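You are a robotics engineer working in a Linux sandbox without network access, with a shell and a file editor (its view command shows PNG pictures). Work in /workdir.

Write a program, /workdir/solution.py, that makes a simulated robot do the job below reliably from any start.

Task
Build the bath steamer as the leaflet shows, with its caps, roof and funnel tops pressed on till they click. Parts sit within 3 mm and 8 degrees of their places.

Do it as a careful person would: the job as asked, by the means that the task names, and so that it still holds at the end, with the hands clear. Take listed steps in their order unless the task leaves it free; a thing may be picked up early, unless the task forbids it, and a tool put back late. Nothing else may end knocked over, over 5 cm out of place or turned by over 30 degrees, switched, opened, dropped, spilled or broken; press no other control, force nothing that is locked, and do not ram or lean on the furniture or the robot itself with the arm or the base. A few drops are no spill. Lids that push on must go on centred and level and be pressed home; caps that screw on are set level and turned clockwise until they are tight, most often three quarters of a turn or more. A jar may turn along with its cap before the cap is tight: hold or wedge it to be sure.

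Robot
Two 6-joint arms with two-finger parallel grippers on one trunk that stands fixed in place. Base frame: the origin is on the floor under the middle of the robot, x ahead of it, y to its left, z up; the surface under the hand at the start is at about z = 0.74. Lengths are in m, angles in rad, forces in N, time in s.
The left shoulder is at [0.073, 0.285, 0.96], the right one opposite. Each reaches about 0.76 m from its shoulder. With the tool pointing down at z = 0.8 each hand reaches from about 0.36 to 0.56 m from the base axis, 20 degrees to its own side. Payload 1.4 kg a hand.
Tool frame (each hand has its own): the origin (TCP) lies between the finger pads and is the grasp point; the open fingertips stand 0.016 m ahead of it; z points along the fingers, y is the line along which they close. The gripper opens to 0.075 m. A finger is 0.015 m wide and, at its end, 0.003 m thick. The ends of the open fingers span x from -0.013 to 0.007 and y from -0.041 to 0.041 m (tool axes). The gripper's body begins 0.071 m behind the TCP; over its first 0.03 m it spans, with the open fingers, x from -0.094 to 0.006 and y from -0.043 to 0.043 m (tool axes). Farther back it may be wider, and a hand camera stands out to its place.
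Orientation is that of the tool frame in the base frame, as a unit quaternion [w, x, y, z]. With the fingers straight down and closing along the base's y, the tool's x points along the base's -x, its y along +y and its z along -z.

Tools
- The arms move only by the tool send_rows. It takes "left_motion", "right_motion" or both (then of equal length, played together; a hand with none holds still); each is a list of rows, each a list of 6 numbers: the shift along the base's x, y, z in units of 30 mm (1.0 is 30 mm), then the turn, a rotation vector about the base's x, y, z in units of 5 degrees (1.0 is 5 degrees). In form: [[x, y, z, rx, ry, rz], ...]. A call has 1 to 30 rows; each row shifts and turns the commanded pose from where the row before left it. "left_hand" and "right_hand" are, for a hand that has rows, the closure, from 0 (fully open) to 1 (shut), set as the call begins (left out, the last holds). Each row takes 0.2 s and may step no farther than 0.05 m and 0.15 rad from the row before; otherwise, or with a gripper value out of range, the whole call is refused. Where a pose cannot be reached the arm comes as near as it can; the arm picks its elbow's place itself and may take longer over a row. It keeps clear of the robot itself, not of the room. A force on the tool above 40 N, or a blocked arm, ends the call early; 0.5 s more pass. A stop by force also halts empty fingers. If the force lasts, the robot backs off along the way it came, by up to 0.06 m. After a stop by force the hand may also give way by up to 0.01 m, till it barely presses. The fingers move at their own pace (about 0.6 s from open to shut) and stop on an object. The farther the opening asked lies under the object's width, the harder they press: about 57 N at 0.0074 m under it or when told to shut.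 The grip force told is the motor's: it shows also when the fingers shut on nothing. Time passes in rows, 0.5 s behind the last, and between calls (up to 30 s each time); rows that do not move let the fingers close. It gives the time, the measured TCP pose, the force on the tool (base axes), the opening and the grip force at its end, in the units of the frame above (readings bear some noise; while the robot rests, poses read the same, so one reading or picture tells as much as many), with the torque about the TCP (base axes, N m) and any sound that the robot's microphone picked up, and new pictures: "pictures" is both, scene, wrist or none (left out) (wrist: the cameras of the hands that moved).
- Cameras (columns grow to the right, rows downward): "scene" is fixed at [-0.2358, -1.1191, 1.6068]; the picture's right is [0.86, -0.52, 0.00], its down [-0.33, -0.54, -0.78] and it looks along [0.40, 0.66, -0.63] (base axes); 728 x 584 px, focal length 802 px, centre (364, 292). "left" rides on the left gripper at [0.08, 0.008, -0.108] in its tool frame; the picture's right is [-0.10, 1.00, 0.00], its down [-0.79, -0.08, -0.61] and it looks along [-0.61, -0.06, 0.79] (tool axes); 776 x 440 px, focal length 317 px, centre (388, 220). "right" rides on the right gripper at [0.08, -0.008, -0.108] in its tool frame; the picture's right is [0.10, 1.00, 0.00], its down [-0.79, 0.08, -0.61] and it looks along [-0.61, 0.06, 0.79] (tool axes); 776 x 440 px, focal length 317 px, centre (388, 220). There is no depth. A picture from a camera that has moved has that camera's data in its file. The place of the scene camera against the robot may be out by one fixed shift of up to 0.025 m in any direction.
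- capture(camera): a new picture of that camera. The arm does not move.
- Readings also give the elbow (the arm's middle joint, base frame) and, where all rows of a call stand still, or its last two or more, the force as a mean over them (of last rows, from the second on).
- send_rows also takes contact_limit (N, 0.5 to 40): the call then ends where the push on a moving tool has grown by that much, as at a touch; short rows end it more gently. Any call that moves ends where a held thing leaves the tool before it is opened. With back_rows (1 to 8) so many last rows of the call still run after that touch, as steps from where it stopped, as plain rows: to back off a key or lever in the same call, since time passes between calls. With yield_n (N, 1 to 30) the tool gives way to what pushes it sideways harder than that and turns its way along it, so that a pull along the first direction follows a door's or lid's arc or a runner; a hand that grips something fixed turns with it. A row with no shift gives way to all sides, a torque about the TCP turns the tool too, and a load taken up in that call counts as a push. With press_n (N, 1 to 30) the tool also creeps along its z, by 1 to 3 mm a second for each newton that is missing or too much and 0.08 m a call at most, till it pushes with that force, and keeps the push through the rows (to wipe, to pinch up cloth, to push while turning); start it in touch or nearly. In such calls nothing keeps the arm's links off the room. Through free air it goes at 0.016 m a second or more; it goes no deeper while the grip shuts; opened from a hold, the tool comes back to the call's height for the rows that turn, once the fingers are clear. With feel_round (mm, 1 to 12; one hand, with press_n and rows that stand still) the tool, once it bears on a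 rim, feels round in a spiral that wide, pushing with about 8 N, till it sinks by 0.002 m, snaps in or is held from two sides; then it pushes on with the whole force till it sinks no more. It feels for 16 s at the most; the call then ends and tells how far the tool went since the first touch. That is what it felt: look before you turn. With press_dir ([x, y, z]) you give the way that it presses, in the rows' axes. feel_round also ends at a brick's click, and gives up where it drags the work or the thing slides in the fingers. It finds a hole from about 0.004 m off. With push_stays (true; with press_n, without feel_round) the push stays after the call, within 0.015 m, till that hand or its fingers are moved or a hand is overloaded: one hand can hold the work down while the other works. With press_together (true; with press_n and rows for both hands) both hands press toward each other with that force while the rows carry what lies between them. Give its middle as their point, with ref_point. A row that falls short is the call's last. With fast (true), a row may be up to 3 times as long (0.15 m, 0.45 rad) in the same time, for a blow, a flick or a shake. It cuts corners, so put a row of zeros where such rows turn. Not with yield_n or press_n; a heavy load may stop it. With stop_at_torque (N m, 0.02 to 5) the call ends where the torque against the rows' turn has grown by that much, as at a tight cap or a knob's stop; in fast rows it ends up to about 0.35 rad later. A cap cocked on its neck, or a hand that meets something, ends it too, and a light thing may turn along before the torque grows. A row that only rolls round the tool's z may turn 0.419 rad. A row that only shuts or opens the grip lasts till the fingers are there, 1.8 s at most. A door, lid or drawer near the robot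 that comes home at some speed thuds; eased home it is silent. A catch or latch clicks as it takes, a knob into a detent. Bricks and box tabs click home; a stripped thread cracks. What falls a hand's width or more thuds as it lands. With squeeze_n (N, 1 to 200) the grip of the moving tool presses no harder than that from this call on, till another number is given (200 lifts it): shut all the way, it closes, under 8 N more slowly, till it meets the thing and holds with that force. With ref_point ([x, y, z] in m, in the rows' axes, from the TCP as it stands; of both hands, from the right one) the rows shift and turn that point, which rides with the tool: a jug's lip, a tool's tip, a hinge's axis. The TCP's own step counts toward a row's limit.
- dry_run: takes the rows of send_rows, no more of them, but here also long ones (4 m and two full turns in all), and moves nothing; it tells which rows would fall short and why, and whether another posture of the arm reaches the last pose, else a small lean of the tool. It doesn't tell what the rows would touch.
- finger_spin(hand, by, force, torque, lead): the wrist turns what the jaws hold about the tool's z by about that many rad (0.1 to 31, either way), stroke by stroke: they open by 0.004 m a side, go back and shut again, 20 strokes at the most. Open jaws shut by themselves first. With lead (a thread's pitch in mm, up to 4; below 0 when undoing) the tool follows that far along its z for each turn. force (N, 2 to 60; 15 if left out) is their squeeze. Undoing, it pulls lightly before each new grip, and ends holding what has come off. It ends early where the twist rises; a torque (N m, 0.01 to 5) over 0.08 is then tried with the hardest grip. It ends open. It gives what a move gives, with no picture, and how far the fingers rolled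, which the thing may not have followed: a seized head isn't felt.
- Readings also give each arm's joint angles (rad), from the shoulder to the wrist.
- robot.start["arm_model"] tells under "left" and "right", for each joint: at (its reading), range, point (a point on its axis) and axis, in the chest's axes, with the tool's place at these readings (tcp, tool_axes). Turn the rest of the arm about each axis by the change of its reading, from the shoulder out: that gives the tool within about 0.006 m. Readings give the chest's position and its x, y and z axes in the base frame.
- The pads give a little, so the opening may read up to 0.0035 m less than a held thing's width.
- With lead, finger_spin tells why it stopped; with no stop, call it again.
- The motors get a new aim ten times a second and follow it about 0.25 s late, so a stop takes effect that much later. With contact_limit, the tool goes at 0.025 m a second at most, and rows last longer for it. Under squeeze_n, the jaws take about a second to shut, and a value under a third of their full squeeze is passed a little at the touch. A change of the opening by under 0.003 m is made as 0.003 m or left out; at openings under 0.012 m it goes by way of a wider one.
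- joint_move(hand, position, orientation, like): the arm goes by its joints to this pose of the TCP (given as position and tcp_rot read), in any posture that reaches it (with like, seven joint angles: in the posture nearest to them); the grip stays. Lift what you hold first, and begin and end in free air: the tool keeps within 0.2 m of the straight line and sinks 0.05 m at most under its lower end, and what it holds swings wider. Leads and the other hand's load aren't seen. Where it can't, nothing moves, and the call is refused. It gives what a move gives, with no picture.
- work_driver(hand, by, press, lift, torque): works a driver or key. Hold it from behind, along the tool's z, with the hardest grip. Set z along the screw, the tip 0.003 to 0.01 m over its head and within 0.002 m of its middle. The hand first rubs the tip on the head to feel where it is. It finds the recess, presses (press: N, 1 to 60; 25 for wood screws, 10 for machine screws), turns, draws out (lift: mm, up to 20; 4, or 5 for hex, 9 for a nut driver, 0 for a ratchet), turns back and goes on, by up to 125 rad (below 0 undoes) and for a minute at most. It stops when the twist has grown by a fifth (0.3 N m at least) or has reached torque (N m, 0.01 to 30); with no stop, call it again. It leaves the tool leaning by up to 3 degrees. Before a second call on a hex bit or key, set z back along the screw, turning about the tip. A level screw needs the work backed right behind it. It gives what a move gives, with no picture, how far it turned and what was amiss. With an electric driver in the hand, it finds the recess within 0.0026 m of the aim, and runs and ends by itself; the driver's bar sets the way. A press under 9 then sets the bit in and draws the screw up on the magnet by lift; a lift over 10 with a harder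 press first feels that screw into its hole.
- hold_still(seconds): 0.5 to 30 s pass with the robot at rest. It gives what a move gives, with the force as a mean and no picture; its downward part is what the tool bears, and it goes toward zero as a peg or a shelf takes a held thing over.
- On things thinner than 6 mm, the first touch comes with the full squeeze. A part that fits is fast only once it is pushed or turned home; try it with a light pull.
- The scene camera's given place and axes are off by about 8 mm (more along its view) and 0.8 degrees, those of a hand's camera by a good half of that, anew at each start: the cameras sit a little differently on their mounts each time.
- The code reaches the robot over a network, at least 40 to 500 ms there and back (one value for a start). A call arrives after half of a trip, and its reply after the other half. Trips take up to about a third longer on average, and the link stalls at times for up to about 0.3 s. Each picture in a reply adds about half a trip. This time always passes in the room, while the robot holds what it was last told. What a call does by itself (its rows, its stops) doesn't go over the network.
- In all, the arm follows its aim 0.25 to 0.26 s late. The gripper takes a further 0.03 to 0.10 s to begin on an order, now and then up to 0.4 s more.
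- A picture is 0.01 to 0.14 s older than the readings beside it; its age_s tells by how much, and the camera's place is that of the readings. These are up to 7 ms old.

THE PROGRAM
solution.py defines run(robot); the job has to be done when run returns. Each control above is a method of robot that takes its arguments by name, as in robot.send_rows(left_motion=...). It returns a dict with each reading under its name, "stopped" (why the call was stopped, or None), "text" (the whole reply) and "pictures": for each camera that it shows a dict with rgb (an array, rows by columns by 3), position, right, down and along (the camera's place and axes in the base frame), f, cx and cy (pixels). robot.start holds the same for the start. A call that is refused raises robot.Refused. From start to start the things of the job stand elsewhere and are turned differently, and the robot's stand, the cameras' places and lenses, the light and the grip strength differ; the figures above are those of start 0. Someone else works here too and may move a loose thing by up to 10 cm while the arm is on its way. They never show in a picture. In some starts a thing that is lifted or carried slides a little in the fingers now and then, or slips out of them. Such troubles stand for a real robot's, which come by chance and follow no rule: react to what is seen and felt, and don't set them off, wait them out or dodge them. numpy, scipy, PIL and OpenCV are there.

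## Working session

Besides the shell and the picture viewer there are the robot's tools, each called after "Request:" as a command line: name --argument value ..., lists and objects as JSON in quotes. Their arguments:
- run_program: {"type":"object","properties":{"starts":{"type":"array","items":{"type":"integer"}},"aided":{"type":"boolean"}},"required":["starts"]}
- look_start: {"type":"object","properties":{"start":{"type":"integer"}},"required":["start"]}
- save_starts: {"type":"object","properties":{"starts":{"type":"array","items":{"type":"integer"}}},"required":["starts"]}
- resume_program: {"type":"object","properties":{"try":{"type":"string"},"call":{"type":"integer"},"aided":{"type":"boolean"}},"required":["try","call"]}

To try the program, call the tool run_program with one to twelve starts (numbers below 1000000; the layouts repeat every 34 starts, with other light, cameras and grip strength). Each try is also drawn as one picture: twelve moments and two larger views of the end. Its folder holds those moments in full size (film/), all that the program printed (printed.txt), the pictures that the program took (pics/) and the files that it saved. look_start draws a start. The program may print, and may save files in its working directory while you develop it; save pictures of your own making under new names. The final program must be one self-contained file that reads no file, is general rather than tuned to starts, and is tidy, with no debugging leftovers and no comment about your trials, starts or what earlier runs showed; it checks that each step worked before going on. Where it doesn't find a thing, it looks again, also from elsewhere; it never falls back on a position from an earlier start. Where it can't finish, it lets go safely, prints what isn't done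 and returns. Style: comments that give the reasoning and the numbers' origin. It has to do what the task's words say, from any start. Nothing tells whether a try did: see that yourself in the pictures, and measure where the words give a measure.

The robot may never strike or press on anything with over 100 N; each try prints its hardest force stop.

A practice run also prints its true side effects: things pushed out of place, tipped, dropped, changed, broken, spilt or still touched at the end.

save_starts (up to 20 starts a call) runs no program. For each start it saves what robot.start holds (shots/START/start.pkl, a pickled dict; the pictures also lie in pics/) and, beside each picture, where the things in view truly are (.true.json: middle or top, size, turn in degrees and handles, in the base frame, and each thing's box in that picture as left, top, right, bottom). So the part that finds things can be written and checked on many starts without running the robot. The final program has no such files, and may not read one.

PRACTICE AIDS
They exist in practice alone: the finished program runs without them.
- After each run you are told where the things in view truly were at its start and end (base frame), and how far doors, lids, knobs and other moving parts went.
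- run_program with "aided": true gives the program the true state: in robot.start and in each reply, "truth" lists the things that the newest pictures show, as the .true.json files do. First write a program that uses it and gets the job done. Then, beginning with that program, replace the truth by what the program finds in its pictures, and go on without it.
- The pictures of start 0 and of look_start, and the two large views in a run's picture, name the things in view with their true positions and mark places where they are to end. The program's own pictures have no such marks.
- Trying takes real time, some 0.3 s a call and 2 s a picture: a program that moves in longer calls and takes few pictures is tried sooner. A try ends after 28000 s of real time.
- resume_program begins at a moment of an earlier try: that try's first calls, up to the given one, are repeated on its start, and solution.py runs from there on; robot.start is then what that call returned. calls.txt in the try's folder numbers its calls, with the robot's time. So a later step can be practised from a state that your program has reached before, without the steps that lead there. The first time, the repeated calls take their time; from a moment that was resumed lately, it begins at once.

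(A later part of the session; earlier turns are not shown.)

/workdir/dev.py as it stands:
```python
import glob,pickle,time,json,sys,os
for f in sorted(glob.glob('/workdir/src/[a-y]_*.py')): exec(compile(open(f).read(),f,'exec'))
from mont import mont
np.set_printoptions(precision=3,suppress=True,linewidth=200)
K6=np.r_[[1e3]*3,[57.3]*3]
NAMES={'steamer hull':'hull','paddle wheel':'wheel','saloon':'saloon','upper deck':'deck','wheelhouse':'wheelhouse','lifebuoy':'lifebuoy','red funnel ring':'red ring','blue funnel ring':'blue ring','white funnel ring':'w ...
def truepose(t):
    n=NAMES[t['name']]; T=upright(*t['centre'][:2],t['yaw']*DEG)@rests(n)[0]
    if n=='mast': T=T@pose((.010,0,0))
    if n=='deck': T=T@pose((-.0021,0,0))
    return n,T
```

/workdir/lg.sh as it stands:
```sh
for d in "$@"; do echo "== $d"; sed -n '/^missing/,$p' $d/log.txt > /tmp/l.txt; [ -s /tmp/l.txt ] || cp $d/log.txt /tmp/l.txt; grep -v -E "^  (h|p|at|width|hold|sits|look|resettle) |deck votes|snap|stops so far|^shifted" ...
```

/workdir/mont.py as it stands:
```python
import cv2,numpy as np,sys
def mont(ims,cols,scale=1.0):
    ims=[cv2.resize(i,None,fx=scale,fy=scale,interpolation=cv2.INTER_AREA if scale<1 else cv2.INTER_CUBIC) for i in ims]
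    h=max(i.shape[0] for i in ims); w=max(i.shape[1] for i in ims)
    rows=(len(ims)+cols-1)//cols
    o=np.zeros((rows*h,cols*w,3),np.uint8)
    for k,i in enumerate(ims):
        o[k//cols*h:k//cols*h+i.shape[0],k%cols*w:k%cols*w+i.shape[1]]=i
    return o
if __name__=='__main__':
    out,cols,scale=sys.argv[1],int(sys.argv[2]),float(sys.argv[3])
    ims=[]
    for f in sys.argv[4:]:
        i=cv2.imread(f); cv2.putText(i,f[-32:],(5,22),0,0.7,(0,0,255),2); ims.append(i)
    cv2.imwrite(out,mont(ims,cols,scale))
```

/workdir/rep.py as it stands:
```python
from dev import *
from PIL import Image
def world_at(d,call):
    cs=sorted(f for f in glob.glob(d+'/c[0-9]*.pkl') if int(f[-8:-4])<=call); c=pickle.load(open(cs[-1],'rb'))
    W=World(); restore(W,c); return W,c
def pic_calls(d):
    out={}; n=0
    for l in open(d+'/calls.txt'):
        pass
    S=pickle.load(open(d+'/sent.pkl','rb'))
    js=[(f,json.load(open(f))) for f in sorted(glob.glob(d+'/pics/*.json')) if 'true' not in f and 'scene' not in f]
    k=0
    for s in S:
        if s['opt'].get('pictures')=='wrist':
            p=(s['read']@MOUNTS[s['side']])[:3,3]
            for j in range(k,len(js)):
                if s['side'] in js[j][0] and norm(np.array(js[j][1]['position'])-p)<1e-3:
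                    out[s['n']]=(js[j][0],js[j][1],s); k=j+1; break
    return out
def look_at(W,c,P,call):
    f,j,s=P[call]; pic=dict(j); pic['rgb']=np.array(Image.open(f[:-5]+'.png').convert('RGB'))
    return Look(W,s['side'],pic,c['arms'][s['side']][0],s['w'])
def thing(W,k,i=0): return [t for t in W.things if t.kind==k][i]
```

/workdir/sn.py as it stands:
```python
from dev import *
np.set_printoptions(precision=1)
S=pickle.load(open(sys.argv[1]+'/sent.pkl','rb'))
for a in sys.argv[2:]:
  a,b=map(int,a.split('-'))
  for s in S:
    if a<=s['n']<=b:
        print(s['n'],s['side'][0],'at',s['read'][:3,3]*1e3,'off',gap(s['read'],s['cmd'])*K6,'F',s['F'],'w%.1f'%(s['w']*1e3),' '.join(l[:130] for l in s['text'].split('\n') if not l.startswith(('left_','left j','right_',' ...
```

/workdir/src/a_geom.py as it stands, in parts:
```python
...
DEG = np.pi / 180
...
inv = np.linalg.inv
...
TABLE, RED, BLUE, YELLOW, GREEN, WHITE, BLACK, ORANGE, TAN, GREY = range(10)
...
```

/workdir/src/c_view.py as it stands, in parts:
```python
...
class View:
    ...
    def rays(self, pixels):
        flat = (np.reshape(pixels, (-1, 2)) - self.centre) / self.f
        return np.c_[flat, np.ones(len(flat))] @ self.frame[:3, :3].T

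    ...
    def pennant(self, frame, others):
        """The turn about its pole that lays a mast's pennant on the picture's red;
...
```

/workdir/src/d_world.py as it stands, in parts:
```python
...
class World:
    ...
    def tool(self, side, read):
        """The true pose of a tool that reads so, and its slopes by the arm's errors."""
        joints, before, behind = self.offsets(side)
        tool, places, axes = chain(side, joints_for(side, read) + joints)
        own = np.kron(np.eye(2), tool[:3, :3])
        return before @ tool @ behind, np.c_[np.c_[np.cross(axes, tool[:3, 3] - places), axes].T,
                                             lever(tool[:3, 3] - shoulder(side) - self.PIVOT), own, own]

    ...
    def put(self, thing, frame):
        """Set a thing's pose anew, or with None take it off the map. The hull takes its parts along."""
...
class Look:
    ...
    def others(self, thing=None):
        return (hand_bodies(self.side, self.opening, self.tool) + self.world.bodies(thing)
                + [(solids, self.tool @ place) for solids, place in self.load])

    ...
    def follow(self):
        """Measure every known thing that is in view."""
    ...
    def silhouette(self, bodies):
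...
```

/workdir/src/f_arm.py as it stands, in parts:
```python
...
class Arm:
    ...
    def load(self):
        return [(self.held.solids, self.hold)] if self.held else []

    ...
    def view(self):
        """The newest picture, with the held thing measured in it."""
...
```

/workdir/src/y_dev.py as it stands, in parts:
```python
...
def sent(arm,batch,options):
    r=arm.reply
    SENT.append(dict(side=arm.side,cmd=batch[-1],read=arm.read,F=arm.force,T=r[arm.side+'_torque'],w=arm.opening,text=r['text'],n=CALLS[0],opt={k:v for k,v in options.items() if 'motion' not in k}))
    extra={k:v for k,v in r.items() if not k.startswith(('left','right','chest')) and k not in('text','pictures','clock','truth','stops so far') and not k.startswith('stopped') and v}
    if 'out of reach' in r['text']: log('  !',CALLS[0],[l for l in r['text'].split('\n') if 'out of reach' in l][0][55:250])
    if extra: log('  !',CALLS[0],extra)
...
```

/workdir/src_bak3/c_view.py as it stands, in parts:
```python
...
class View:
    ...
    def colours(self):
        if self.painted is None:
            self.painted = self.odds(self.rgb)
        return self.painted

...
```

View /tmp/m.jpg

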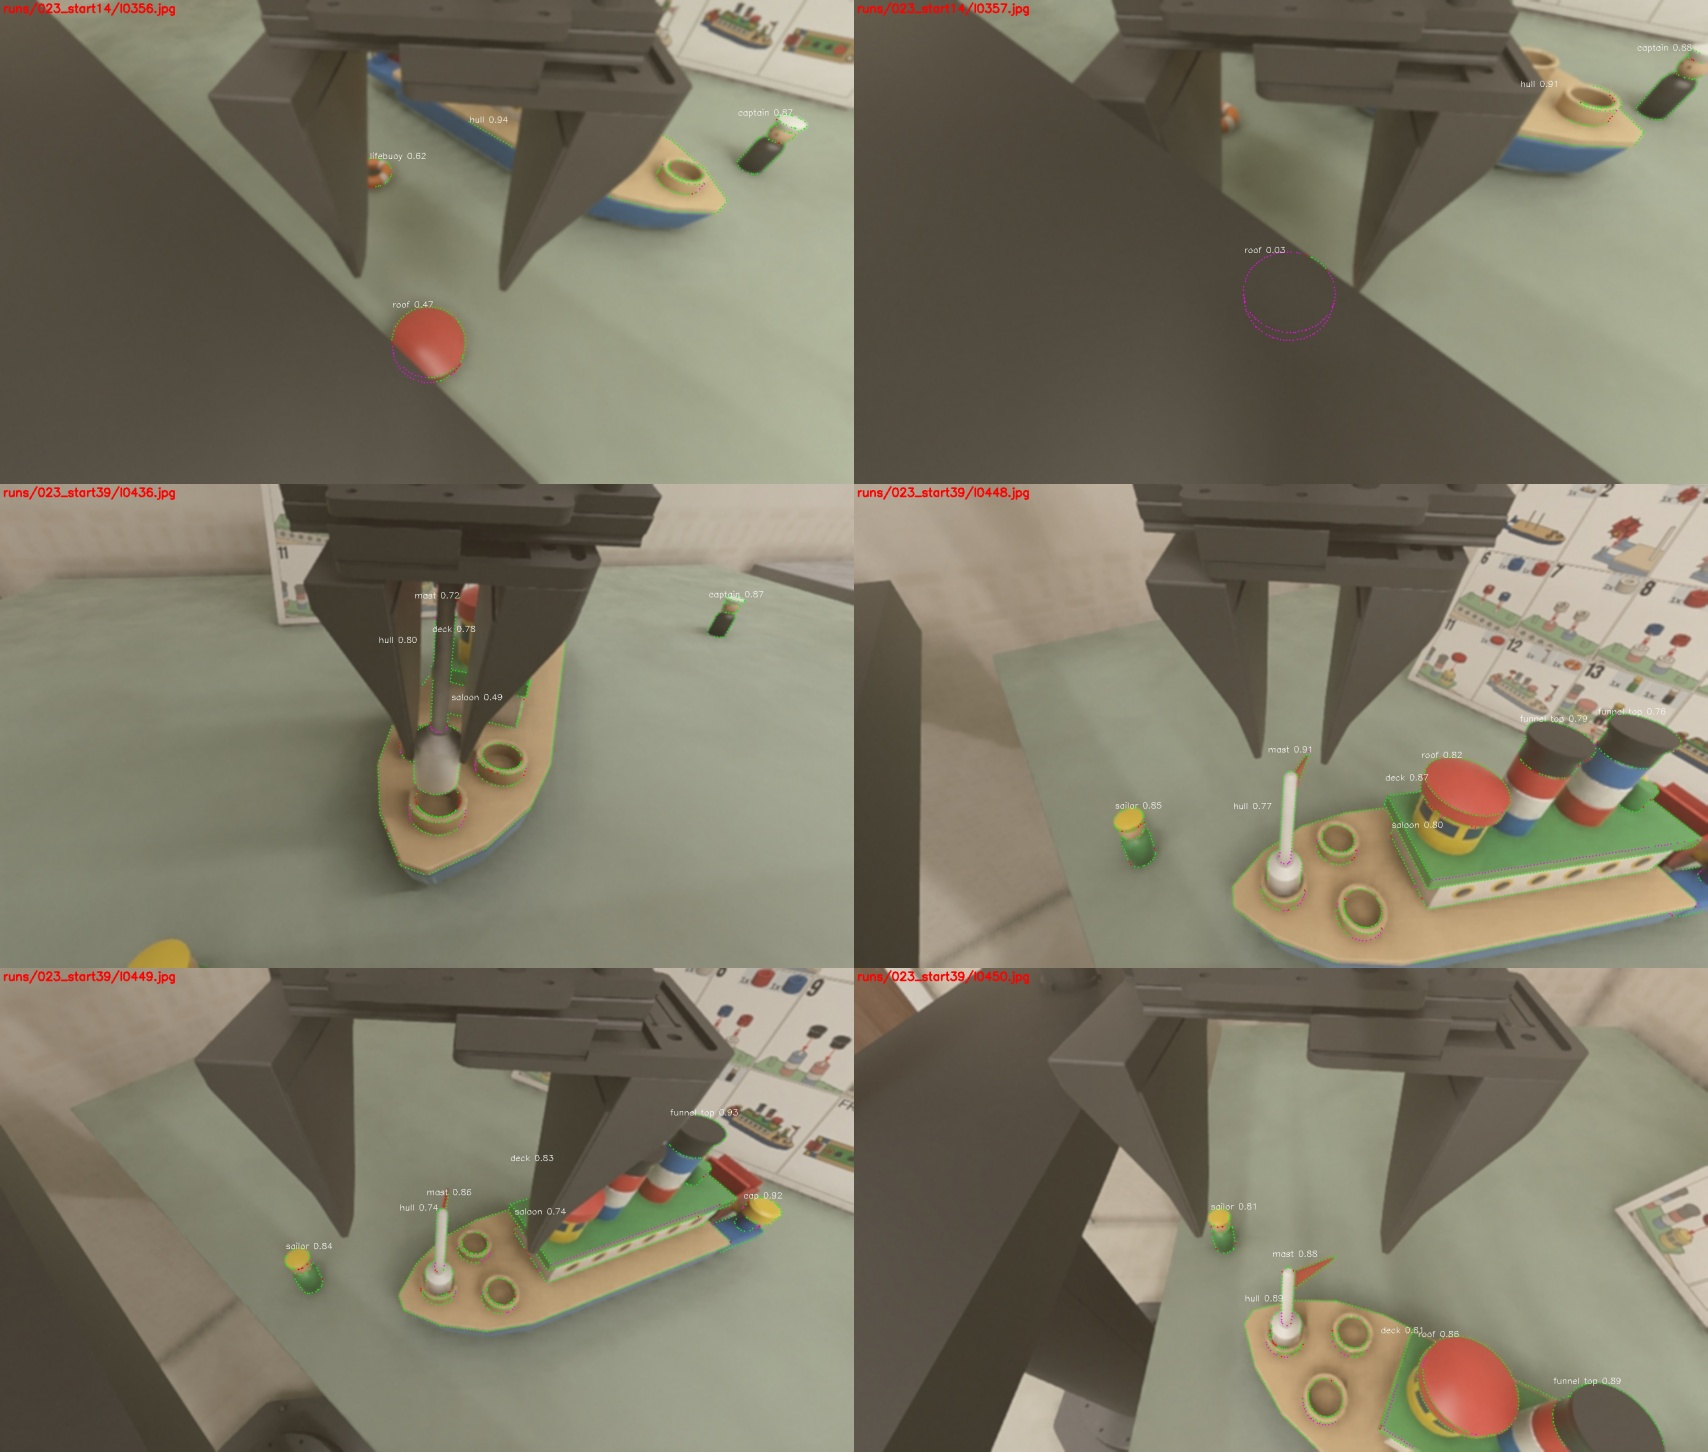

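```bash
cd /workdir && python3 - <<'EOF'
from rep import *
d='runs/023_start14'
P=pic_calls(d); W,c=world_at(d,355)
rows=[]
for call in (356,357,362,363):
    L=look_at(W,c,P,call); v=L.view
    g=cv2.morphologyEx(np.uint8(v.colours[...,GREY]>.5),cv2.MORPH_OPEN,np.ones((5,5)))
    t=cv2.dilate(np.uint8(v.colours[...,TABLE]>.7),np.ones((5,5)))
    free=1-cv2.dilate(L.silhouette(L.others()),np.ones((25,25)))
    ys,xs=np.nonzero(g*t*free); k=ys<250
    r=v.rays(np.c_[xs[k],ys[k]]); s=r[:,0]/r[:,2]; e=v.frame[:3,3]
    print(call,e,len(s),np.percentile(s,[10,50,90])); rows.append((1,-np.median(s),e[0]-np.median(s)*e[2]))
A=np.array(rows); print(np.linalg.lstsq(A[:,:2],A[:,2],rcond=None)[:2])
d='runs/023_start39'; P=pic_calls(d); W,c=world_at(d,427)
S={s['n']:s for s in pickle.load(open(d+'/sent.pkl','rb'))}
for call in (427,428): look_at(W,c,P,call).follow()
m=thing(W,'mast'); hold=inv(W.tool('right',S[433]['read'])[0])@m.frame; W.put(m,None)
for call in (435,436):
    L=look_at(W,c,P,call); print(call,L.view.pennant(L.tool@hold,L.others())/DEG); L.follow()
EOF
python3 sn.py runs/023_start21 90-101 | cut -c1-150; ls runs/023_start21/l0{09,10}*; python3 mont.py /tmp/m.jpg 2 0.55 $(ls runs/023_start21/l0{09,10}* | head -4)
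```

```text
90 l at [712.6 234.6 866. ] off [-1.9  0.5 -1.7 -0.1  0.  -0.1] F [ 1.2 -0.4  0. ] w39.8 
91 l at [713.3 234.2 818.6] off [-1.7 -0.5 -0.1 -0.1 -0.1  0. ] F [0.9 0.3 1.2] w39.8 
92 l at [713.2 235.1 813.8] off [-1.3  0.2  1.8 -0.2  0.  -0. ] F [0.1 0.7 1.5] w39.8 
93 l at [712.8 235.6 807.5] off [-2.4  0.9 -0.4 -0.1  0.3  0. ] F [-3.3  0.4  0.6] w39.8 
94 l at [714.2 235.4 805.6] off [-2.1  1.1 -0.1 -0.1  0.1  0.1] F [-6.   0.9  1.7] w39.8 
95 l at [715.9 234.2 804.4] off [-0.6  0.3  1.5 -0.2 -0.1 -0. ] F [-4.3  0.3  1.2] w39.8 
96 l at [714.9 234.3 811.3] off [-0.7 -0.1 -1.9 -0.2 -0.1 -0. ] F [ 0.6  0.6 -0.8] w39.8 
97 l at [715.1 233.8 810.5] off [-0.5 -0.6  2.3 -0.2 -0.1 -0. ] F [ 2.3 -0.3  0. ] w39.8 
98 l at [713.3 234.7 805.1] off [-1.9 -0.3  0.7 -0.1  0.2  0. ] F [-4.3  0.5  0.8] w39.8 
99 l at [714.9 234.9 803.5] off [-1.1 -0.1  1.6 -0.1  0.   0. ] F [-4.4  0.5  1.7] w39.8 
100 l at [717.8 235.  799.1] off [ 1.6 -0.   5.  -0.1 -0.9  0. ] F [1.5 0.  1.7] w39.8 
101 l at [565.7 298.5 792.6] off [ 0.3  1.4 -0.8  0.1  0.5  0.5] F [ 1.6  0.  -0.8] w39.8 
runs/023_start21/l0090.jpg
runs/023_start21/l0091.jpg
runs/023_start21/l0103.jpg
runs/023_start21/l0104.jpg
runs/023_start21/l0105.jpg
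runs/023_start21/l0106.jpgTraceback (most recent call last):
  File "<stdin>", line 6, in <module>
  File "/workdir/rep.py", line 21, in look_at
    f,j,s=P[call]; pic=dict(j); pic['rgb']=np.array(Image.open(f[:-5]+'.png').convert('RGB'))
          ~^^^^^^
KeyError: 356
```

View /tmp/m.jpg

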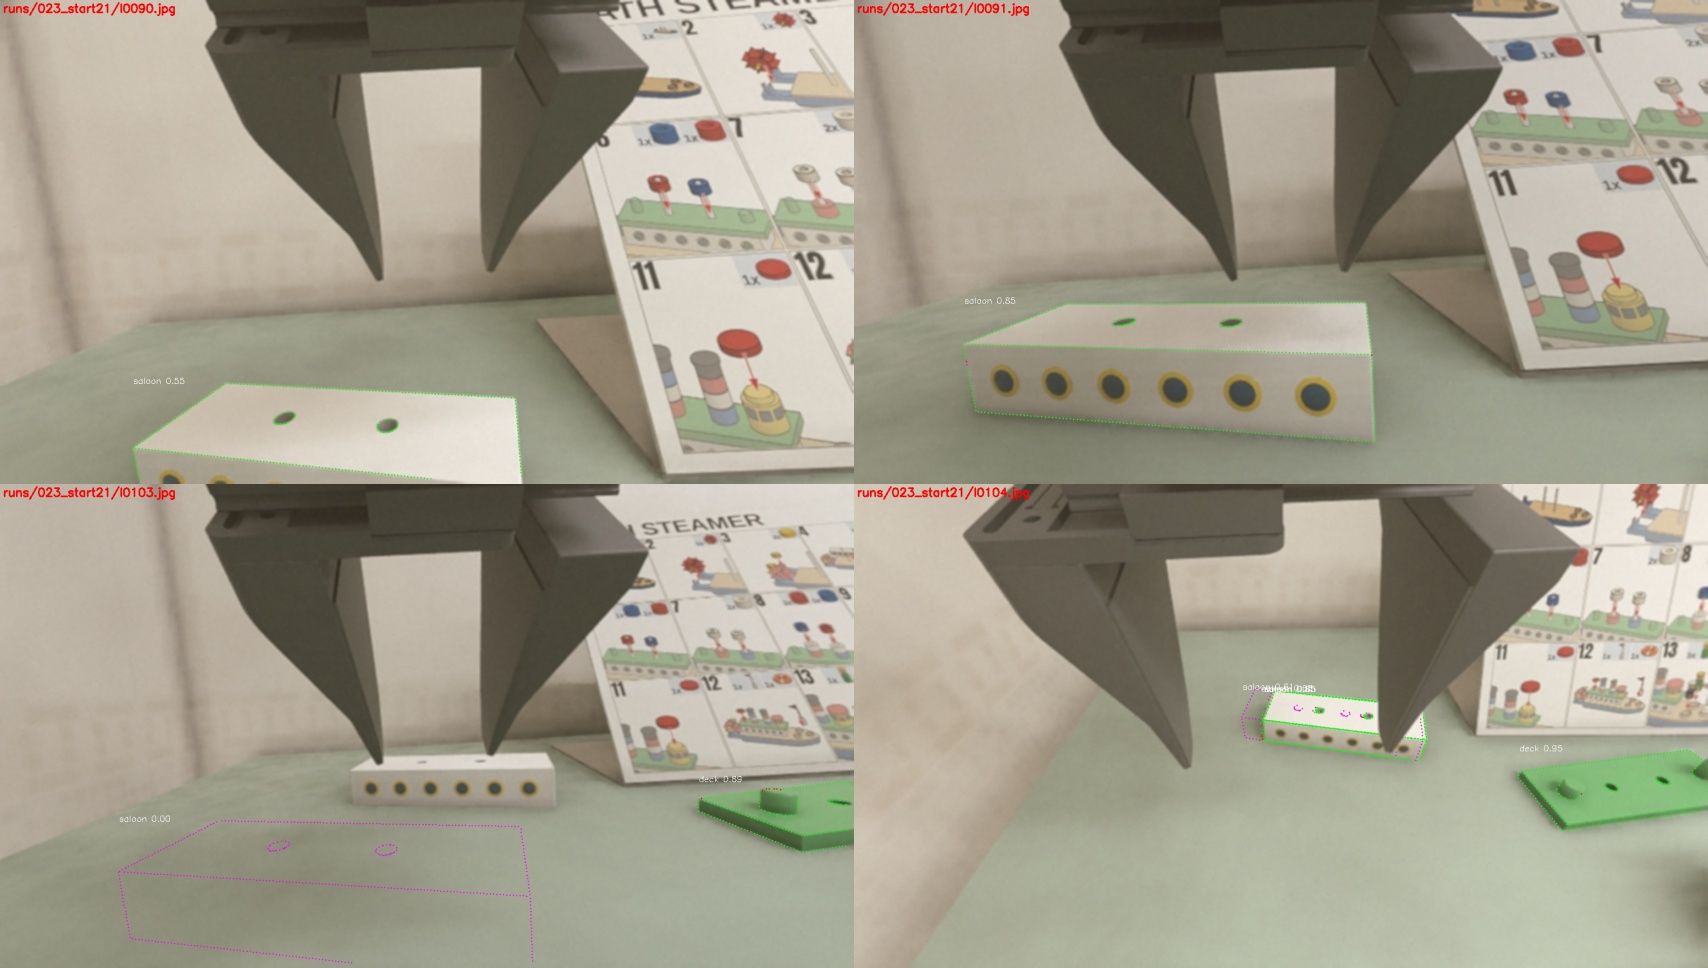

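```bash
cd /workdir && python3 - <<'EOF'
from rep import *
d='runs/023_start14'
P=pic_calls(d); W,c=world_at(d,355)
rows=[]
for call in (355,357,362,363):
    L=look_at(W,c,P,call); v=L.view
    g=cv2.morphologyEx(np.uint8(v.colours[...,GREY]>.5),cv2.MORPH_OPEN,np.ones((5,5)))
    t=cv2.dilate(np.uint8(v.colours[...,TABLE]>.7),np.ones((5,5)))
    free=1-cv2.dilate(L.silhouette(L.others()),np.ones((25,25)))
    ys,xs=np.nonzero(g*t*free); k=ys<250
    r=v.rays(np.c_[xs[k],ys[k]]); s=r[:,0]/r[:,2]; e=v.frame[:3,3]
    print(call,e,len(s),np.percentile(s,[10,50,90])); rows.append((1,-np.median(s),e[0]-np.median(s)*e[2]))
A=np.array(rows); print(np.linalg.lstsq(A[:,:2],A[:,2],rcond=None)[:2])
d='runs/023_start39'; P=pic_calls(d); W,c=world_at(d,427)
S={s['n']:s for s in pickle.load(open(d+'/sent.pkl','rb'))}
for call in (427,428): look_at(W,c,P,call).follow()
m=thing(W,'mast'); hold=inv(W.tool('right',S[433]['read'])[0])@m.frame; W.put(m,None)
for call in (435,436):
    L=look_at(W,c,P,call); print(call,L.view.pennant(L.tool@hold,L.others())/DEG); L.follow()
EOF
N=30 ./lg.sh runs/023_start{9,10,11,12,13,15,16,17,38} | grep -v -E "^inspect|^missing \[\]| True call"; cat runs/023_start*/log.txt | grep -c resettle;  cat runs/023_start*/log.txt | grep -c -E "^  (at|sits)"; cat runs/023_start{9,10,11,12,13,15,16,17,38}/log.txt | grep ^inspect | python3 -c "
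import sys,numpy as np,collections
D=collections.defaultdict(list)
for l in sys.stdin: D[l.split()[1]].append([float(x) for x in l[l.index('[')+1:l.index(']')].split()])
for k,v in D.items(): v=np.array(v); print(k,len(v),v.mean(0).round(1),abs(v).max(0))"
```

```text
355 [ 0.157 -0.179  0.941] 636 [-0.217 -0.212 -0.207]
357 [ 0.157 -0.179  0.888] 756 [-0.586 -0.582 -0.578]
362 [ 0.163 -0.184  0.938] 46 [-0.182 -0.178 -0.173]
363 [ 0.162 -0.185  0.889] 473 [-0.398 -0.395 -0.392]
(array([0.176, 0.855]), array([0.]))
435 0.0
436 0.0
== runs/023_start9
missing [captain]
saloon left 2.47 False call 93 [8, 8]
deck left 2.16 False call 141 [8, 8]
found captain 0.77 [ 229.2 -642.1  740. ] 1.00
TROUBLE 453 the mast lies too far askew in the fingers
TURNED 76.00
TROUBLE 466 the mast isn't where it was
real 1296.23 cpu 139.61 calls 574
== runs/023_start10
wheel left 2.96 False call 19 [6, 6]
cap left 1.81 False call 86 [8, 8]
saloon left 4.07 False call 129 [28, 28]
deck left 3.40 False call 170 [0, 0]
roof left 5.51 False call 448 [28, 28]
TOW mast 12.40 4.40 [45, 45]
  press [-0.3 -1.  -0.5  0.   0.1 -0. ] [-6.6  2.6  2. ]
  slid [ 4.  -2.1 -0.1 -0.3 -1.1 -0.3] [ 2.7 -1.4  0.4]
mast right 2.79 False call 518 [22, 22]
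TURNED 356.00
TURNED 36.00
TURNED 32.00
== runs/023_start11
TROUBLE 392 the mast lies too far askew in the fingers
TURNED 88.00
TROUBLE 404 the mast isn't where it was
real 1162.10 cpu 130.15 calls 508
== runs/023_start12
lost wheel
found wheel 0.77 [328.6 183.5 765.8] 1.00
TROUBLE 22 the wheel isn't where it was
  JAM 110
TROUBLE 400 the mast lies too far askew in the fingers
TURNED 124.00
TROUBLE 412 the mast isn't where it was
real 1262.39 cpu 138.12 calls 520
== runs/023_start13
missing [sailor]
lost cap
found sailor 0.84 [ 235.4 -235.2  740. ] 1.00
TROUBLE 67 the cap isn't where it was
found cap 0.86 [482.5 143.4 740. ] 1.00
TURNED 356.00
lost white ring
found white ring 0.88 [ 328.3 -532.6  740. ] 1.00
TROUBLE 215 the white ring isn't where it was
real 1146.48 cpu 135.32 calls 484
== runs/023_start15
saloon left 2.47 False call 87 [8, 8]
  ! 114 {'heard': 'thud'}
TROUBLE 114 the saloon slipped out of the fingers
found saloon 0.88 [205.5 293.1 740. ] 1.00
saloon None inf False call 115 
CLEAR None inf
FETCH 2.18
  ! 117 n: row 4 (row 4: the arm would meet the robot's body; short by 0.018 m and 0.0 rad)
TROUBLE 117 the left arm stopped: out of reach
saloon None inf False call 118 
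CLEAR None inf
FETCH inf
lost saloon
TROUBLE 118 neither arm can bring the saloon to its place
found saloon 0.80 [185.4 154.2 740. ] 1.00
saloon None inf False call 119 
CLEAR None inf
FETCH inf
lost saloon
TROUBLE 119 neither arm can bring the saloon to its place
found saloon 0.74 [409.1 147.  740. ] 1.00
deck left 2.49 False call 145 [8, 8]
== runs/023_start16
lost cap
TROUBLE 67 the cap isn't where it was
found cap 0.89 [627.7 -44.5 740. ] 1.00
deck left 2.13 False call 119 [8, 8]
  JAM 331
  JAM 419
  JAM 437
TROUBLE 438 the roof lies too far askew in the fingers
  JAM 571
real 1341.29 cpu 132.58 calls 587
== runs/023_start17
lost saloon
found saloon 0.91 [653.7 124.5 740. ] 1.00
TROUBLE 90 the saloon isn't where it was
  ! 453 an: row 2 (row 2: the arm would meet the robot's body; short by 0.007 m and 0.0 rad)
  ! 454 an: row 1 (row 1: the arm would meet the robot's body; short by 0.008 m and 0.0 rad)
  ! 455 an: row 1 (row 1: the arm would meet the robot's body; short by 0.007 m and 0.0 rad)
TROUBLE 455 the right arm stopped: out of reach
real 1146.83 cpu 124.08 calls 481
== runs/023_start38
missing [sailor]
lost cap
found sailor 0.78 [ 245.9 -226.8  740. ] 1.00
TROUBLE 67 the cap isn't where it was
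found cap 0.94 [478.7 199.3 751.5] -1.00
cap None inf False call 74 
CLEAR None inf
FETCH inf
lost cap
TROUBLE 74 neither arm can bring the cap to its place
found cap 0.93 [478.6 199.1 751.5] -1.00
cap None inf False call 75 
CLEAR None inf
FETCH inf
lost cap
TROUBLE 75 neither arm can bring the cap to its place
found cap 0.88 [478.8 199.3 751.5] -1.00
cap None inf False call 76 
CLEAR None inf
FETCH inf
lost cap
TROUBLE 76 neither arm can bring the cap to its place
found cap 0.90 [478.8 199.2 751.5] -1.00
cap None inf False call 77 
CLEAR None inf
FETCH inf
lost cap
TROUBLE 77 neither arm can bring the cap to its place
found cap 0.93 [480.1 201.  740. ] 1.00
57
465
mast 29 [ 0.1  0.1 -0.1  0.1  0.1  2.8] [ 1.3  1.3  0.9  0.4  0.6 36.2]
lifebuoy 9 [-0.2  0.2  1.2  0.1 -1.8  0. ] [1.4 1.  1.3 1.7 2.1 0. ]
sailor 18 [ 0.3 -0.3  0.  -0.2  0.3  0. ] [0.9 1.3 0.6 0.6 0.8 0. ]
captain 9 [ 0.2 -0.4  0.1 -0.   0.3  0. ] [0.9 0.8 0.2 1.1 1.3 0. ]
```

```bash
cd /workdir && sed -n '/call 518/,$p' runs/023_start10/log.txt | grep -v -E "^  (h|p|look) " | head -40; python3 sn.py runs/023_start15 111-116 | cut -c1-150; grep -A3 "^114" runs/023_start15/calls.txt | cut -c1-250; python3 mont.py /tmp/m.jpg 2 0.55 runs/023_start15/l011{5,8,9}.jpg runs/023_start38/l007{4,5,8}.jpg
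```

```text
mast right 2.79 False call 518 [22, 22]
TURNED 356.00
  at [-0.2 -0.9 -0.1  0.1  0.1 -0.1] [-2.   0.8  0.4]
  width 18.50 19.60 [-0.2  0.5 -0.3]
  hold 0.71 [ 0.   0.  -0.6 -0.1 -0.1 -0.4]
  sits [ 1.3  1.8 -0.   0.1 -0.   0.2] 0
mast left 0.65 True call 538 [15, 15]
  at [ 0.1 -0.2  0.2  0.   0.2 -0.1] [ 0.2 -0.4  1.5]
  width 18.40 19.60 [-0.8  0.5  0.5]
  hold 0.68 [ 1.5 -0.   0.2 -0.7  0.2 -1.8]
  hold 0.60 [ 0.  -0.1 -0.1 -0.5  0.2 -1.8]
  resettle [ 0.7 -0.1  1.4] [0.3 0.8 0.7]
TURNED 36.00
  sits [ 0.1 -0.4  0.2  0.1 -0.1 35.8] 0
inspect mast [-0.6 -0.5  0.2 -0.  -0.1 36.2] 0
mast left 0.80 True call 570 [15, 15]
  at [ 0.1 -0.2 -0.1  0.1 -0.1 -0.1] [-1.4  0.6  0.9]
  width 18.40 19.60 [-2.7  1.7  1. ]
  hold 0.72 [ 0.2 -0.   0.  -1.1  0.1 -1.6]
  hold 0.61 [ 0.  -0.  -0.  -0.5  0.1 -1.6]
  resettle [ 0.9 -0.9  1.9] [-1.4  0.7  0.3]
TURNED 32.00
  sits [-0.4 -0.6  0.3  0.1 -0.1 31.9] 0
inspect mast [-0.5 -0.7  0.4  0.  -0.1 31.8] 0
mast left 0.76 True call 599 [15, 15]
  at [ 0.9  0.   0.2 -0.1 -0.3 -0. ] [-0.3  0.6  0.8]
  width 18.40 19.60 [-0.5  0.5  0.6]
  hold 0.71 [ 0.3  0.1  0.1  0.1  0.2 -0.3]
  hold 0.62 [-0.   0.   0.1  0.   0.2  0.1]
  sits [ 0.2 -0.3  0.5  0.1  0.   0.7] 0
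inspect mast [ 0.  -0.8  0.2  0.2 -0.1  1.1] 0
lifebuoy right 2.74 True call 624 [0, 0]
  at [ 0.4 -0.5  0.4 -0.1 -0.  -0.1] [-0.5  0.1  0. ]
  width 30.10 31.40 [-0.4 -0.6  1.3]
  hold 0.79 [ 1.1  0.1 -0.8 -0.  -0.6 -0. ]
  hold 0.77 [ 0.3 -0.  -0.5 -0.  -0.3  0. ]
  sits [-0.1  0.2  1.  -0.1 -0.  -1. ] 0
shifted roof [-0.9 -1.9 -0.1 -0.  -0.   0.2]
inspect lifebuoy [-0.  -1.   1.1  1.3 -1.1  0. ] 0
sailor right 2.39 True call 650 [-16, -16]
111 r at [391.3 122.4 774.3] off [-0.2  0.   1.4  0.   0.  -0.1] F [-0.4  0.   1.4] w66.0 
112 r at [391.  122.9 774.2] off [-0.5  0.5  1.3 -0.1 -0.1  0. ] F [-1.6  0.   2. ] w51.5 
113 r at [390.8 121.6 794.2] off [-0.8 -0.5 -4.1 -0.4  0.2 -0.1] F [ 1.4  0.8 -1.6] w51.5 
114 r at [390.6 121.  906.5] off [-76.2 270.5 -60.9  -1.5  -0.2 -24.7] F [0.8 1.7 0.8] w0.0 heard: thud stopped in row 6 (right hand): the held thing 
115 r at [389.9 120.  934.1] off [-0.9 -0.9 -2.  -0.4  0.4  0.1] F [2.6 3.  1.7] w0.0 
116 r at [ 157.6 -458.7  968.4] off [ 1.   0.1 -0.5 -0.3 -0.3  0.2] F [ 1.  -0.7  2.1] w0.0 
114 256.4 s send_rows
115 258.3 s send_rows
116 266.8 s send_rows
117 268.3 s send_rows
```

View /tmp/m.jpg

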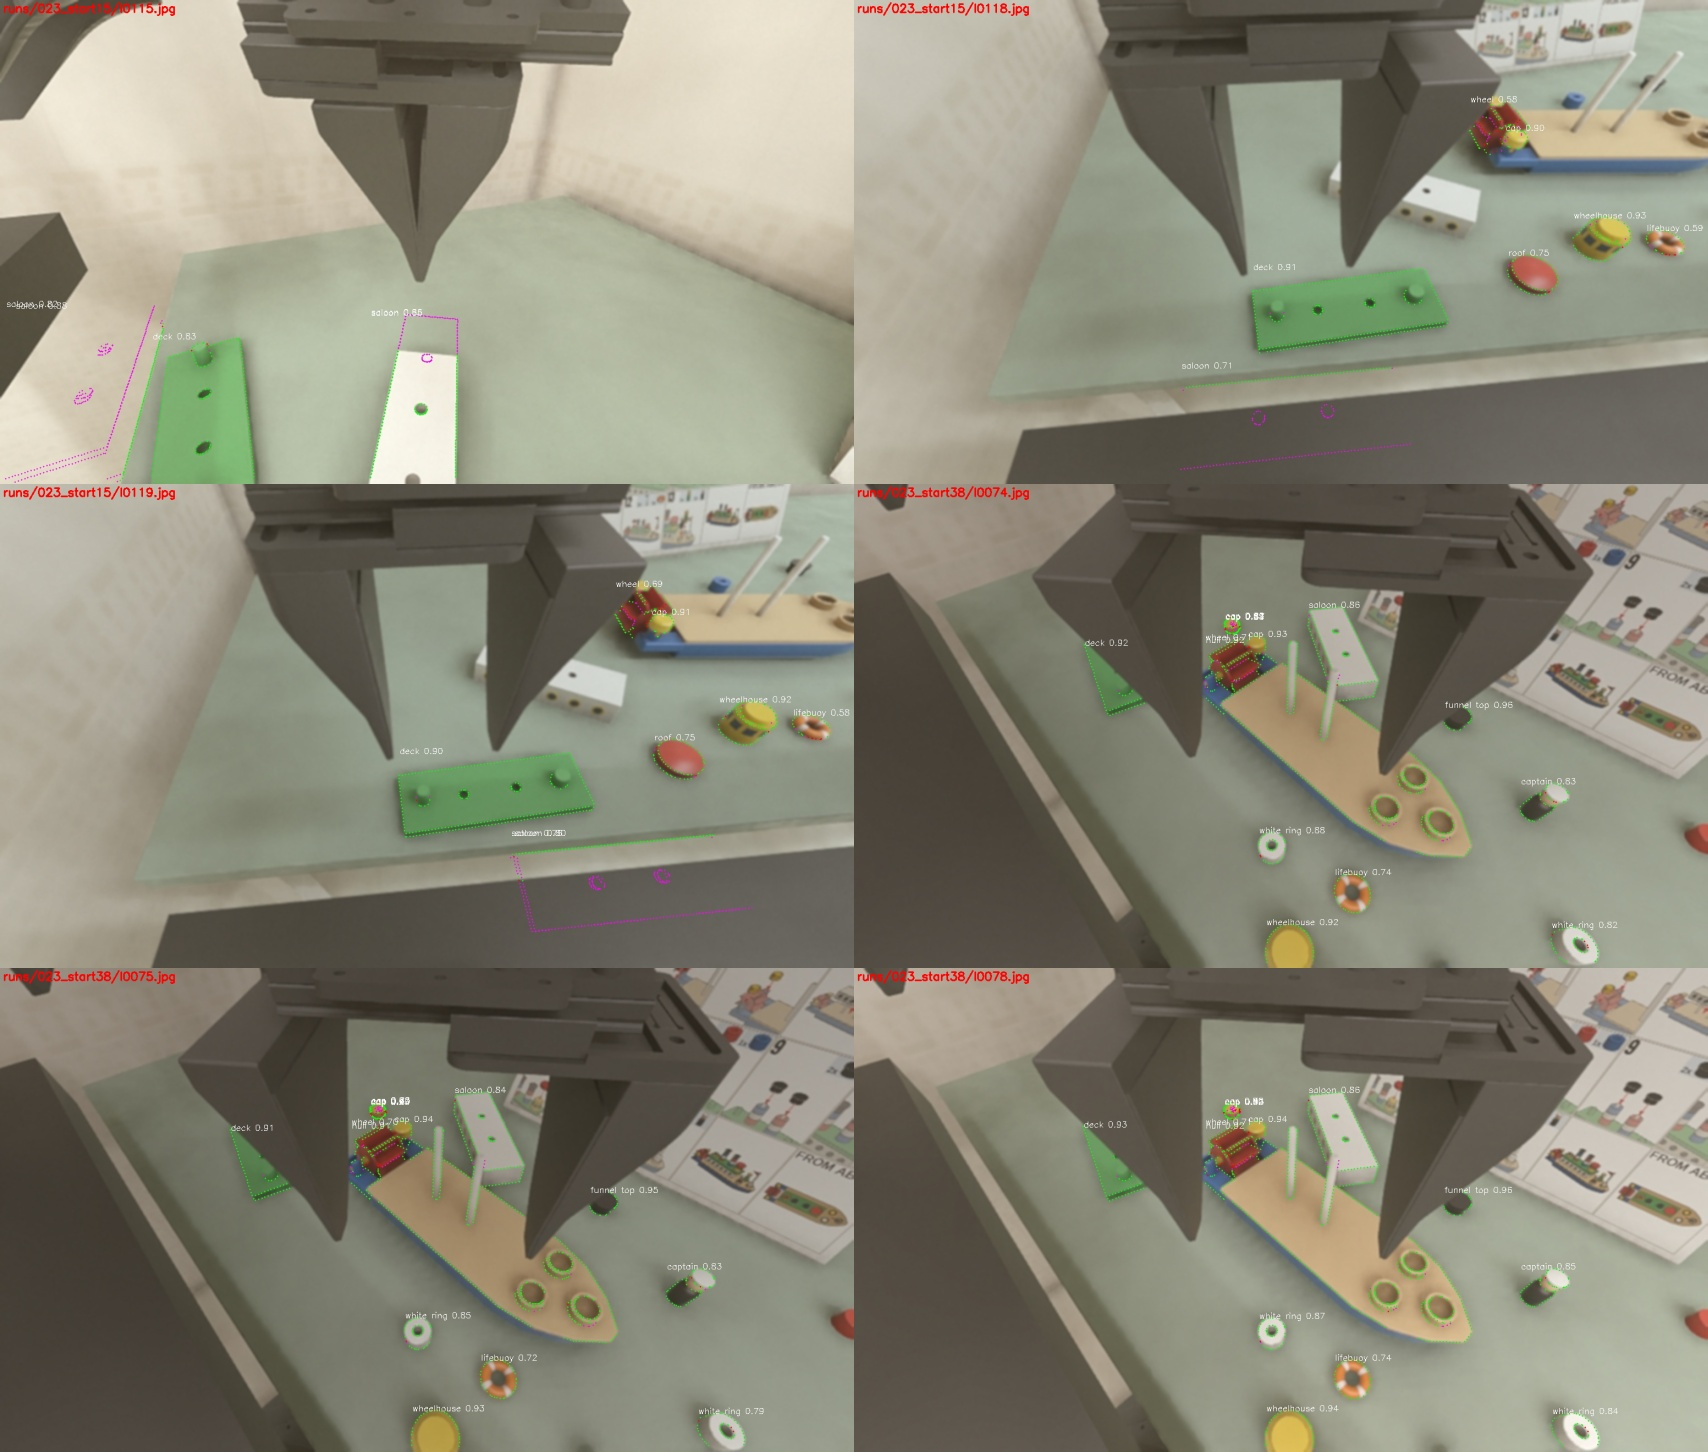

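```bash
cd /workdir && grep -B12 -A1 "JAM" runs/023_start16/log.txt | grep -v "^  look" | cut -c1-110; grep -B9 "JAM" runs/023_start12/log.txt | cut -c1-110; grep -B6 "! 453" runs/023_start17/log.txt | cut -c1-110;  python3 sn.py runs/023_start17 450-455 | cut -c1-120
```

```text
  width 27.30 28.80 [-1.1 -1.1  4.9]
  hold 0.91 [ 1.3  0.1 -0.8 -0.  -0.3 -0. ]
  hold 0.86 [ 0.5  0.  -0.7 -0.  -0.2  0. ]
  h 10.80 [-0.3 -0.6  0.6] [ 0.4 -0.8  6.1]
  h 8.30 [-0.4 -0.6  2.7] [ 0.7 -0.8 10.5]
  h 5.80 [-0.6 -0.3  4.6] [-0.2 -1.9 13.3]
  h 2.80 [-0.8 -0.3  7.1] [ 0.5 -2.1 22.3]
  h 0.00 [-1.7 -0.6  8.8] [ 0.6 -3.7 23.9]
  p -2.00 [-1.8 -0.7  9.9] [-0.6 -3.1 25.5] [-0.1  0.2  0.3]
  p -4.00 [-2.4 -0.7 10.1] [-0.8 -3.5 25.2] [-0.2  0.5  0.3]
  p -6.00 [-2.6 -0.7 10.4] [-2.6 -3.7 28.2] [-0.1  0.8  0.2]
  p -8.00 [-3.2 -1.2 11.7] [-1.  -4.9 30.8] [0.1 0.5 0.2]
  JAM 331
  hold 0.85 [ 0.3  0.  -0.4 -0.  -0.   0. ]
--
  hold 0.84 [ 0.3 -0.  -0.4  0.1 -0.1 -0. ]
  h 7.60 [ 0.3 -0.5  0.3] [-0.5  0.6  0.4]
  h 5.10 [-0.1  0.   2.2] [0.8 0.4 8. ]
  h 2.60 [-0.2  0.3  3.8] [-1.  -1.3 10.9]
  h 0.00 [-0.8  1.2  5.9] [ 0.5 -2.1 17.3]
  p -2.00 [-0.8  1.5  7.2] [-0.2 -3.2 21. ] [0.5 0.2 0.3]
  p -4.00 [-0.1  1.2  8. ] [-0.9 -3.5 23.6] [0.5 0.1 0.2]
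  p -6.00 [-0.1  1.   8.6] [-1.4 -3.1 24.3] [0.4 0.2 0.3]
  p -8.00 [-2.   1.   9.1] [-0.9 -2.  27.1] [0.2 0.3 0.4]
  p -10.00 [-2.4  0.5  9.3] [-0.6 -1.9 26.8] [0.3 0.5 0.3]
  p -12.00 [-2.3  1.  10.2] [-2.6 -3.9 28.1] [0.1 0.6 0.3]
  p -14.00 [-3.2  0.4 11.1] [-0.9 -3.2 32.2] [0.3 0.5 0. ]
  JAM 419
  hold 0.83 [ 0.9 -0.  -1.6  0.2 11.6 -0.1]
  resettle [0.5 1.  0.8] [-1.   0.   0.9]
  h 7.60 [ 0.4  0.2 -0.1] [-0.8 -0.3  1.6]
  h 5.10 [-0.1 -0.3  1.9] [ 2.5 -0.2  9.1]
  h 2.60 [ 0.1 -0.7  3.5] [-0.5  0.6 15.7]
  h 0.00 [-0.1 -0.   5.4] [-0.9 -0.7 18.8]
  p -2.00 [ 0.3 -0.8  5.8] [-2.8  0.8 21.8] [ 0.1 -0.4  0.3]
  p -4.00 [ 0.6 -0.1  6.8] [-2.5 -0.9 22.4] [-0.2 -0.1  0.5]
  p -6.00 [-0.   0.1  7.8] [-2.  -0.8 24.1] [-0.1  0.   0.4]
  p -8.00 [-1.6 -1.3  8. ] [-1.8 -0.5 26.1] [-0.3  0.4  0.3]
  p -10.00 [-2.4 -1.7  7.6] [-2.2 -0.1 28. ] [-0.3  0.5  0.3]
  p -12.00 [-2.3 -1.6  9.1] [-3.7 -0.5 31.3] [-0.2  0.3  0.2]
  JAM 437
  hold 0.72 [-0.  -0.  -0.1  0.2 10.3 -0.1]
--
inspect mast [ 0.  -0.3 -0.1  0.1  0.2  1.7] 0
inspect sailor [ 0.3 -0.2  0.1 -0.3  0.3  0. ] 0
captain right 3.10 True call 554 [34, 34]
  at [-0.1 -0.2  0.5 -0.   0.4  0.3] [-0.2  0.   1.3]
  width 18.50 19.40 [-0.9 -1.4  1.6]
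  hold 0.62 [ 0.7  0.2 -0.6 -0.1  0.4  0. ]
  hold 0.53 [ 0.  -0.1 -0.1 -0.   0.1  0. ]
  h 10.10 [ 0.6 -0.3  0.3] [ 0.4 -0.3  1.1]
  h 7.60 [ 1.2 -0.9  2.1] [-3.6  1.1  9.4]
  h 5.10 [ 3.6 -1.3  4.3] [-4.9  1.7 13.6]
  h 2.10 [ 6.8 -2.5  6.3] [-7.8  1.2 22.7]
  JAM 571
  hold 0.51 [-0.1  0.1 -0.1 -0.1  0.1  0.1]
  at [-0.  -0.3  0.3 -0.2  0.5 -0. ] [0.1 0.9 0.1]
  width 51.60 52.00 [-0.3 -0.1  3.1]
  hold 0.75 [ 0.2  0.1  0.  -0.   0.1  0.4]
  hold 0.76 [ 0.1 -0.1 -0.1 -0.  -0.   0.1]
  resettle [-1.1  0.9 -0.7] [ 0.4 -2.4  0.6]
  h 97.80 [ 0.1 -0.1  0.3] [-1.4  1.4 -0.9]
  h 95.30 [ 0.2 -0.3 -0.1] [-2.6  2.6 -2.1]
  h 92.80 [ 0.8 -1.   2.2] [ 3.1 -2.   4. ]
  h 89.80 [ 1.2 -2.1  5.4] [ 2.7 -1.4  5.4]
  JAM 110
  sits [-0.7  0.2 -0.   0.  -0.1 -0. ] 0
shifted roof [-2.2  1.2 -0.   0.  -0.   0.1]
shifted lifebuoy [ 3.5  0.1  0.  -0.1  0.1  0.2]
inspect mast [ 1.1 -0.5 -0.5  0.3  0.   0. ] 0
inspect sailor [ 0.1 -0.9  0.1  0.3  0.3 -0. ] 0
captain right 2.17 True call 448 [0, 0]
  ! 453 an: row 2 (row 2: the arm would meet the robot's body; short by 0.007 m and 0.0 rad)
450 r at [ 226.8 -111.1  867.2] off [ 3.3 -0.6  2.  -0.  -0.1 -0.2] F [-0.1 -0.4  0.4] w33.0 
451 r at [ 224.2 -109.8  817. ] off [ 1.5 -0.6  2.5  0.1 -0.2  0.1] F [0.1 0.  0.9] w33.0 
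452 r at [ 224.  -109.4  811.6] off [ 2.2 -0.3  3.   0.3 -0.2  0.1] F [-0.3 -0.5  1. ] w33.0 
453 r at [ 223.1 -108.4  803.5] off [ 2.7  0.4 10.2  0.3 -0.2  0.1] F [-0.2 -1.1  1.1] w33.0 right hand out of reach, ap
454 r at [ 223.1 -108.5  803.4] off [ 2.2  0.7 15.4  0.3 -0.2  0.1] F [-0.2 -0.6  0.7] w33.0 right hand out of reach, ap
455 r at [ 223.  -108.5  803.4] off [ 2.1  0.6 19.9  0.3 -0.2  0.1] F [0.  0.6 0.7] w33.0 right hand out of reach, appro
```

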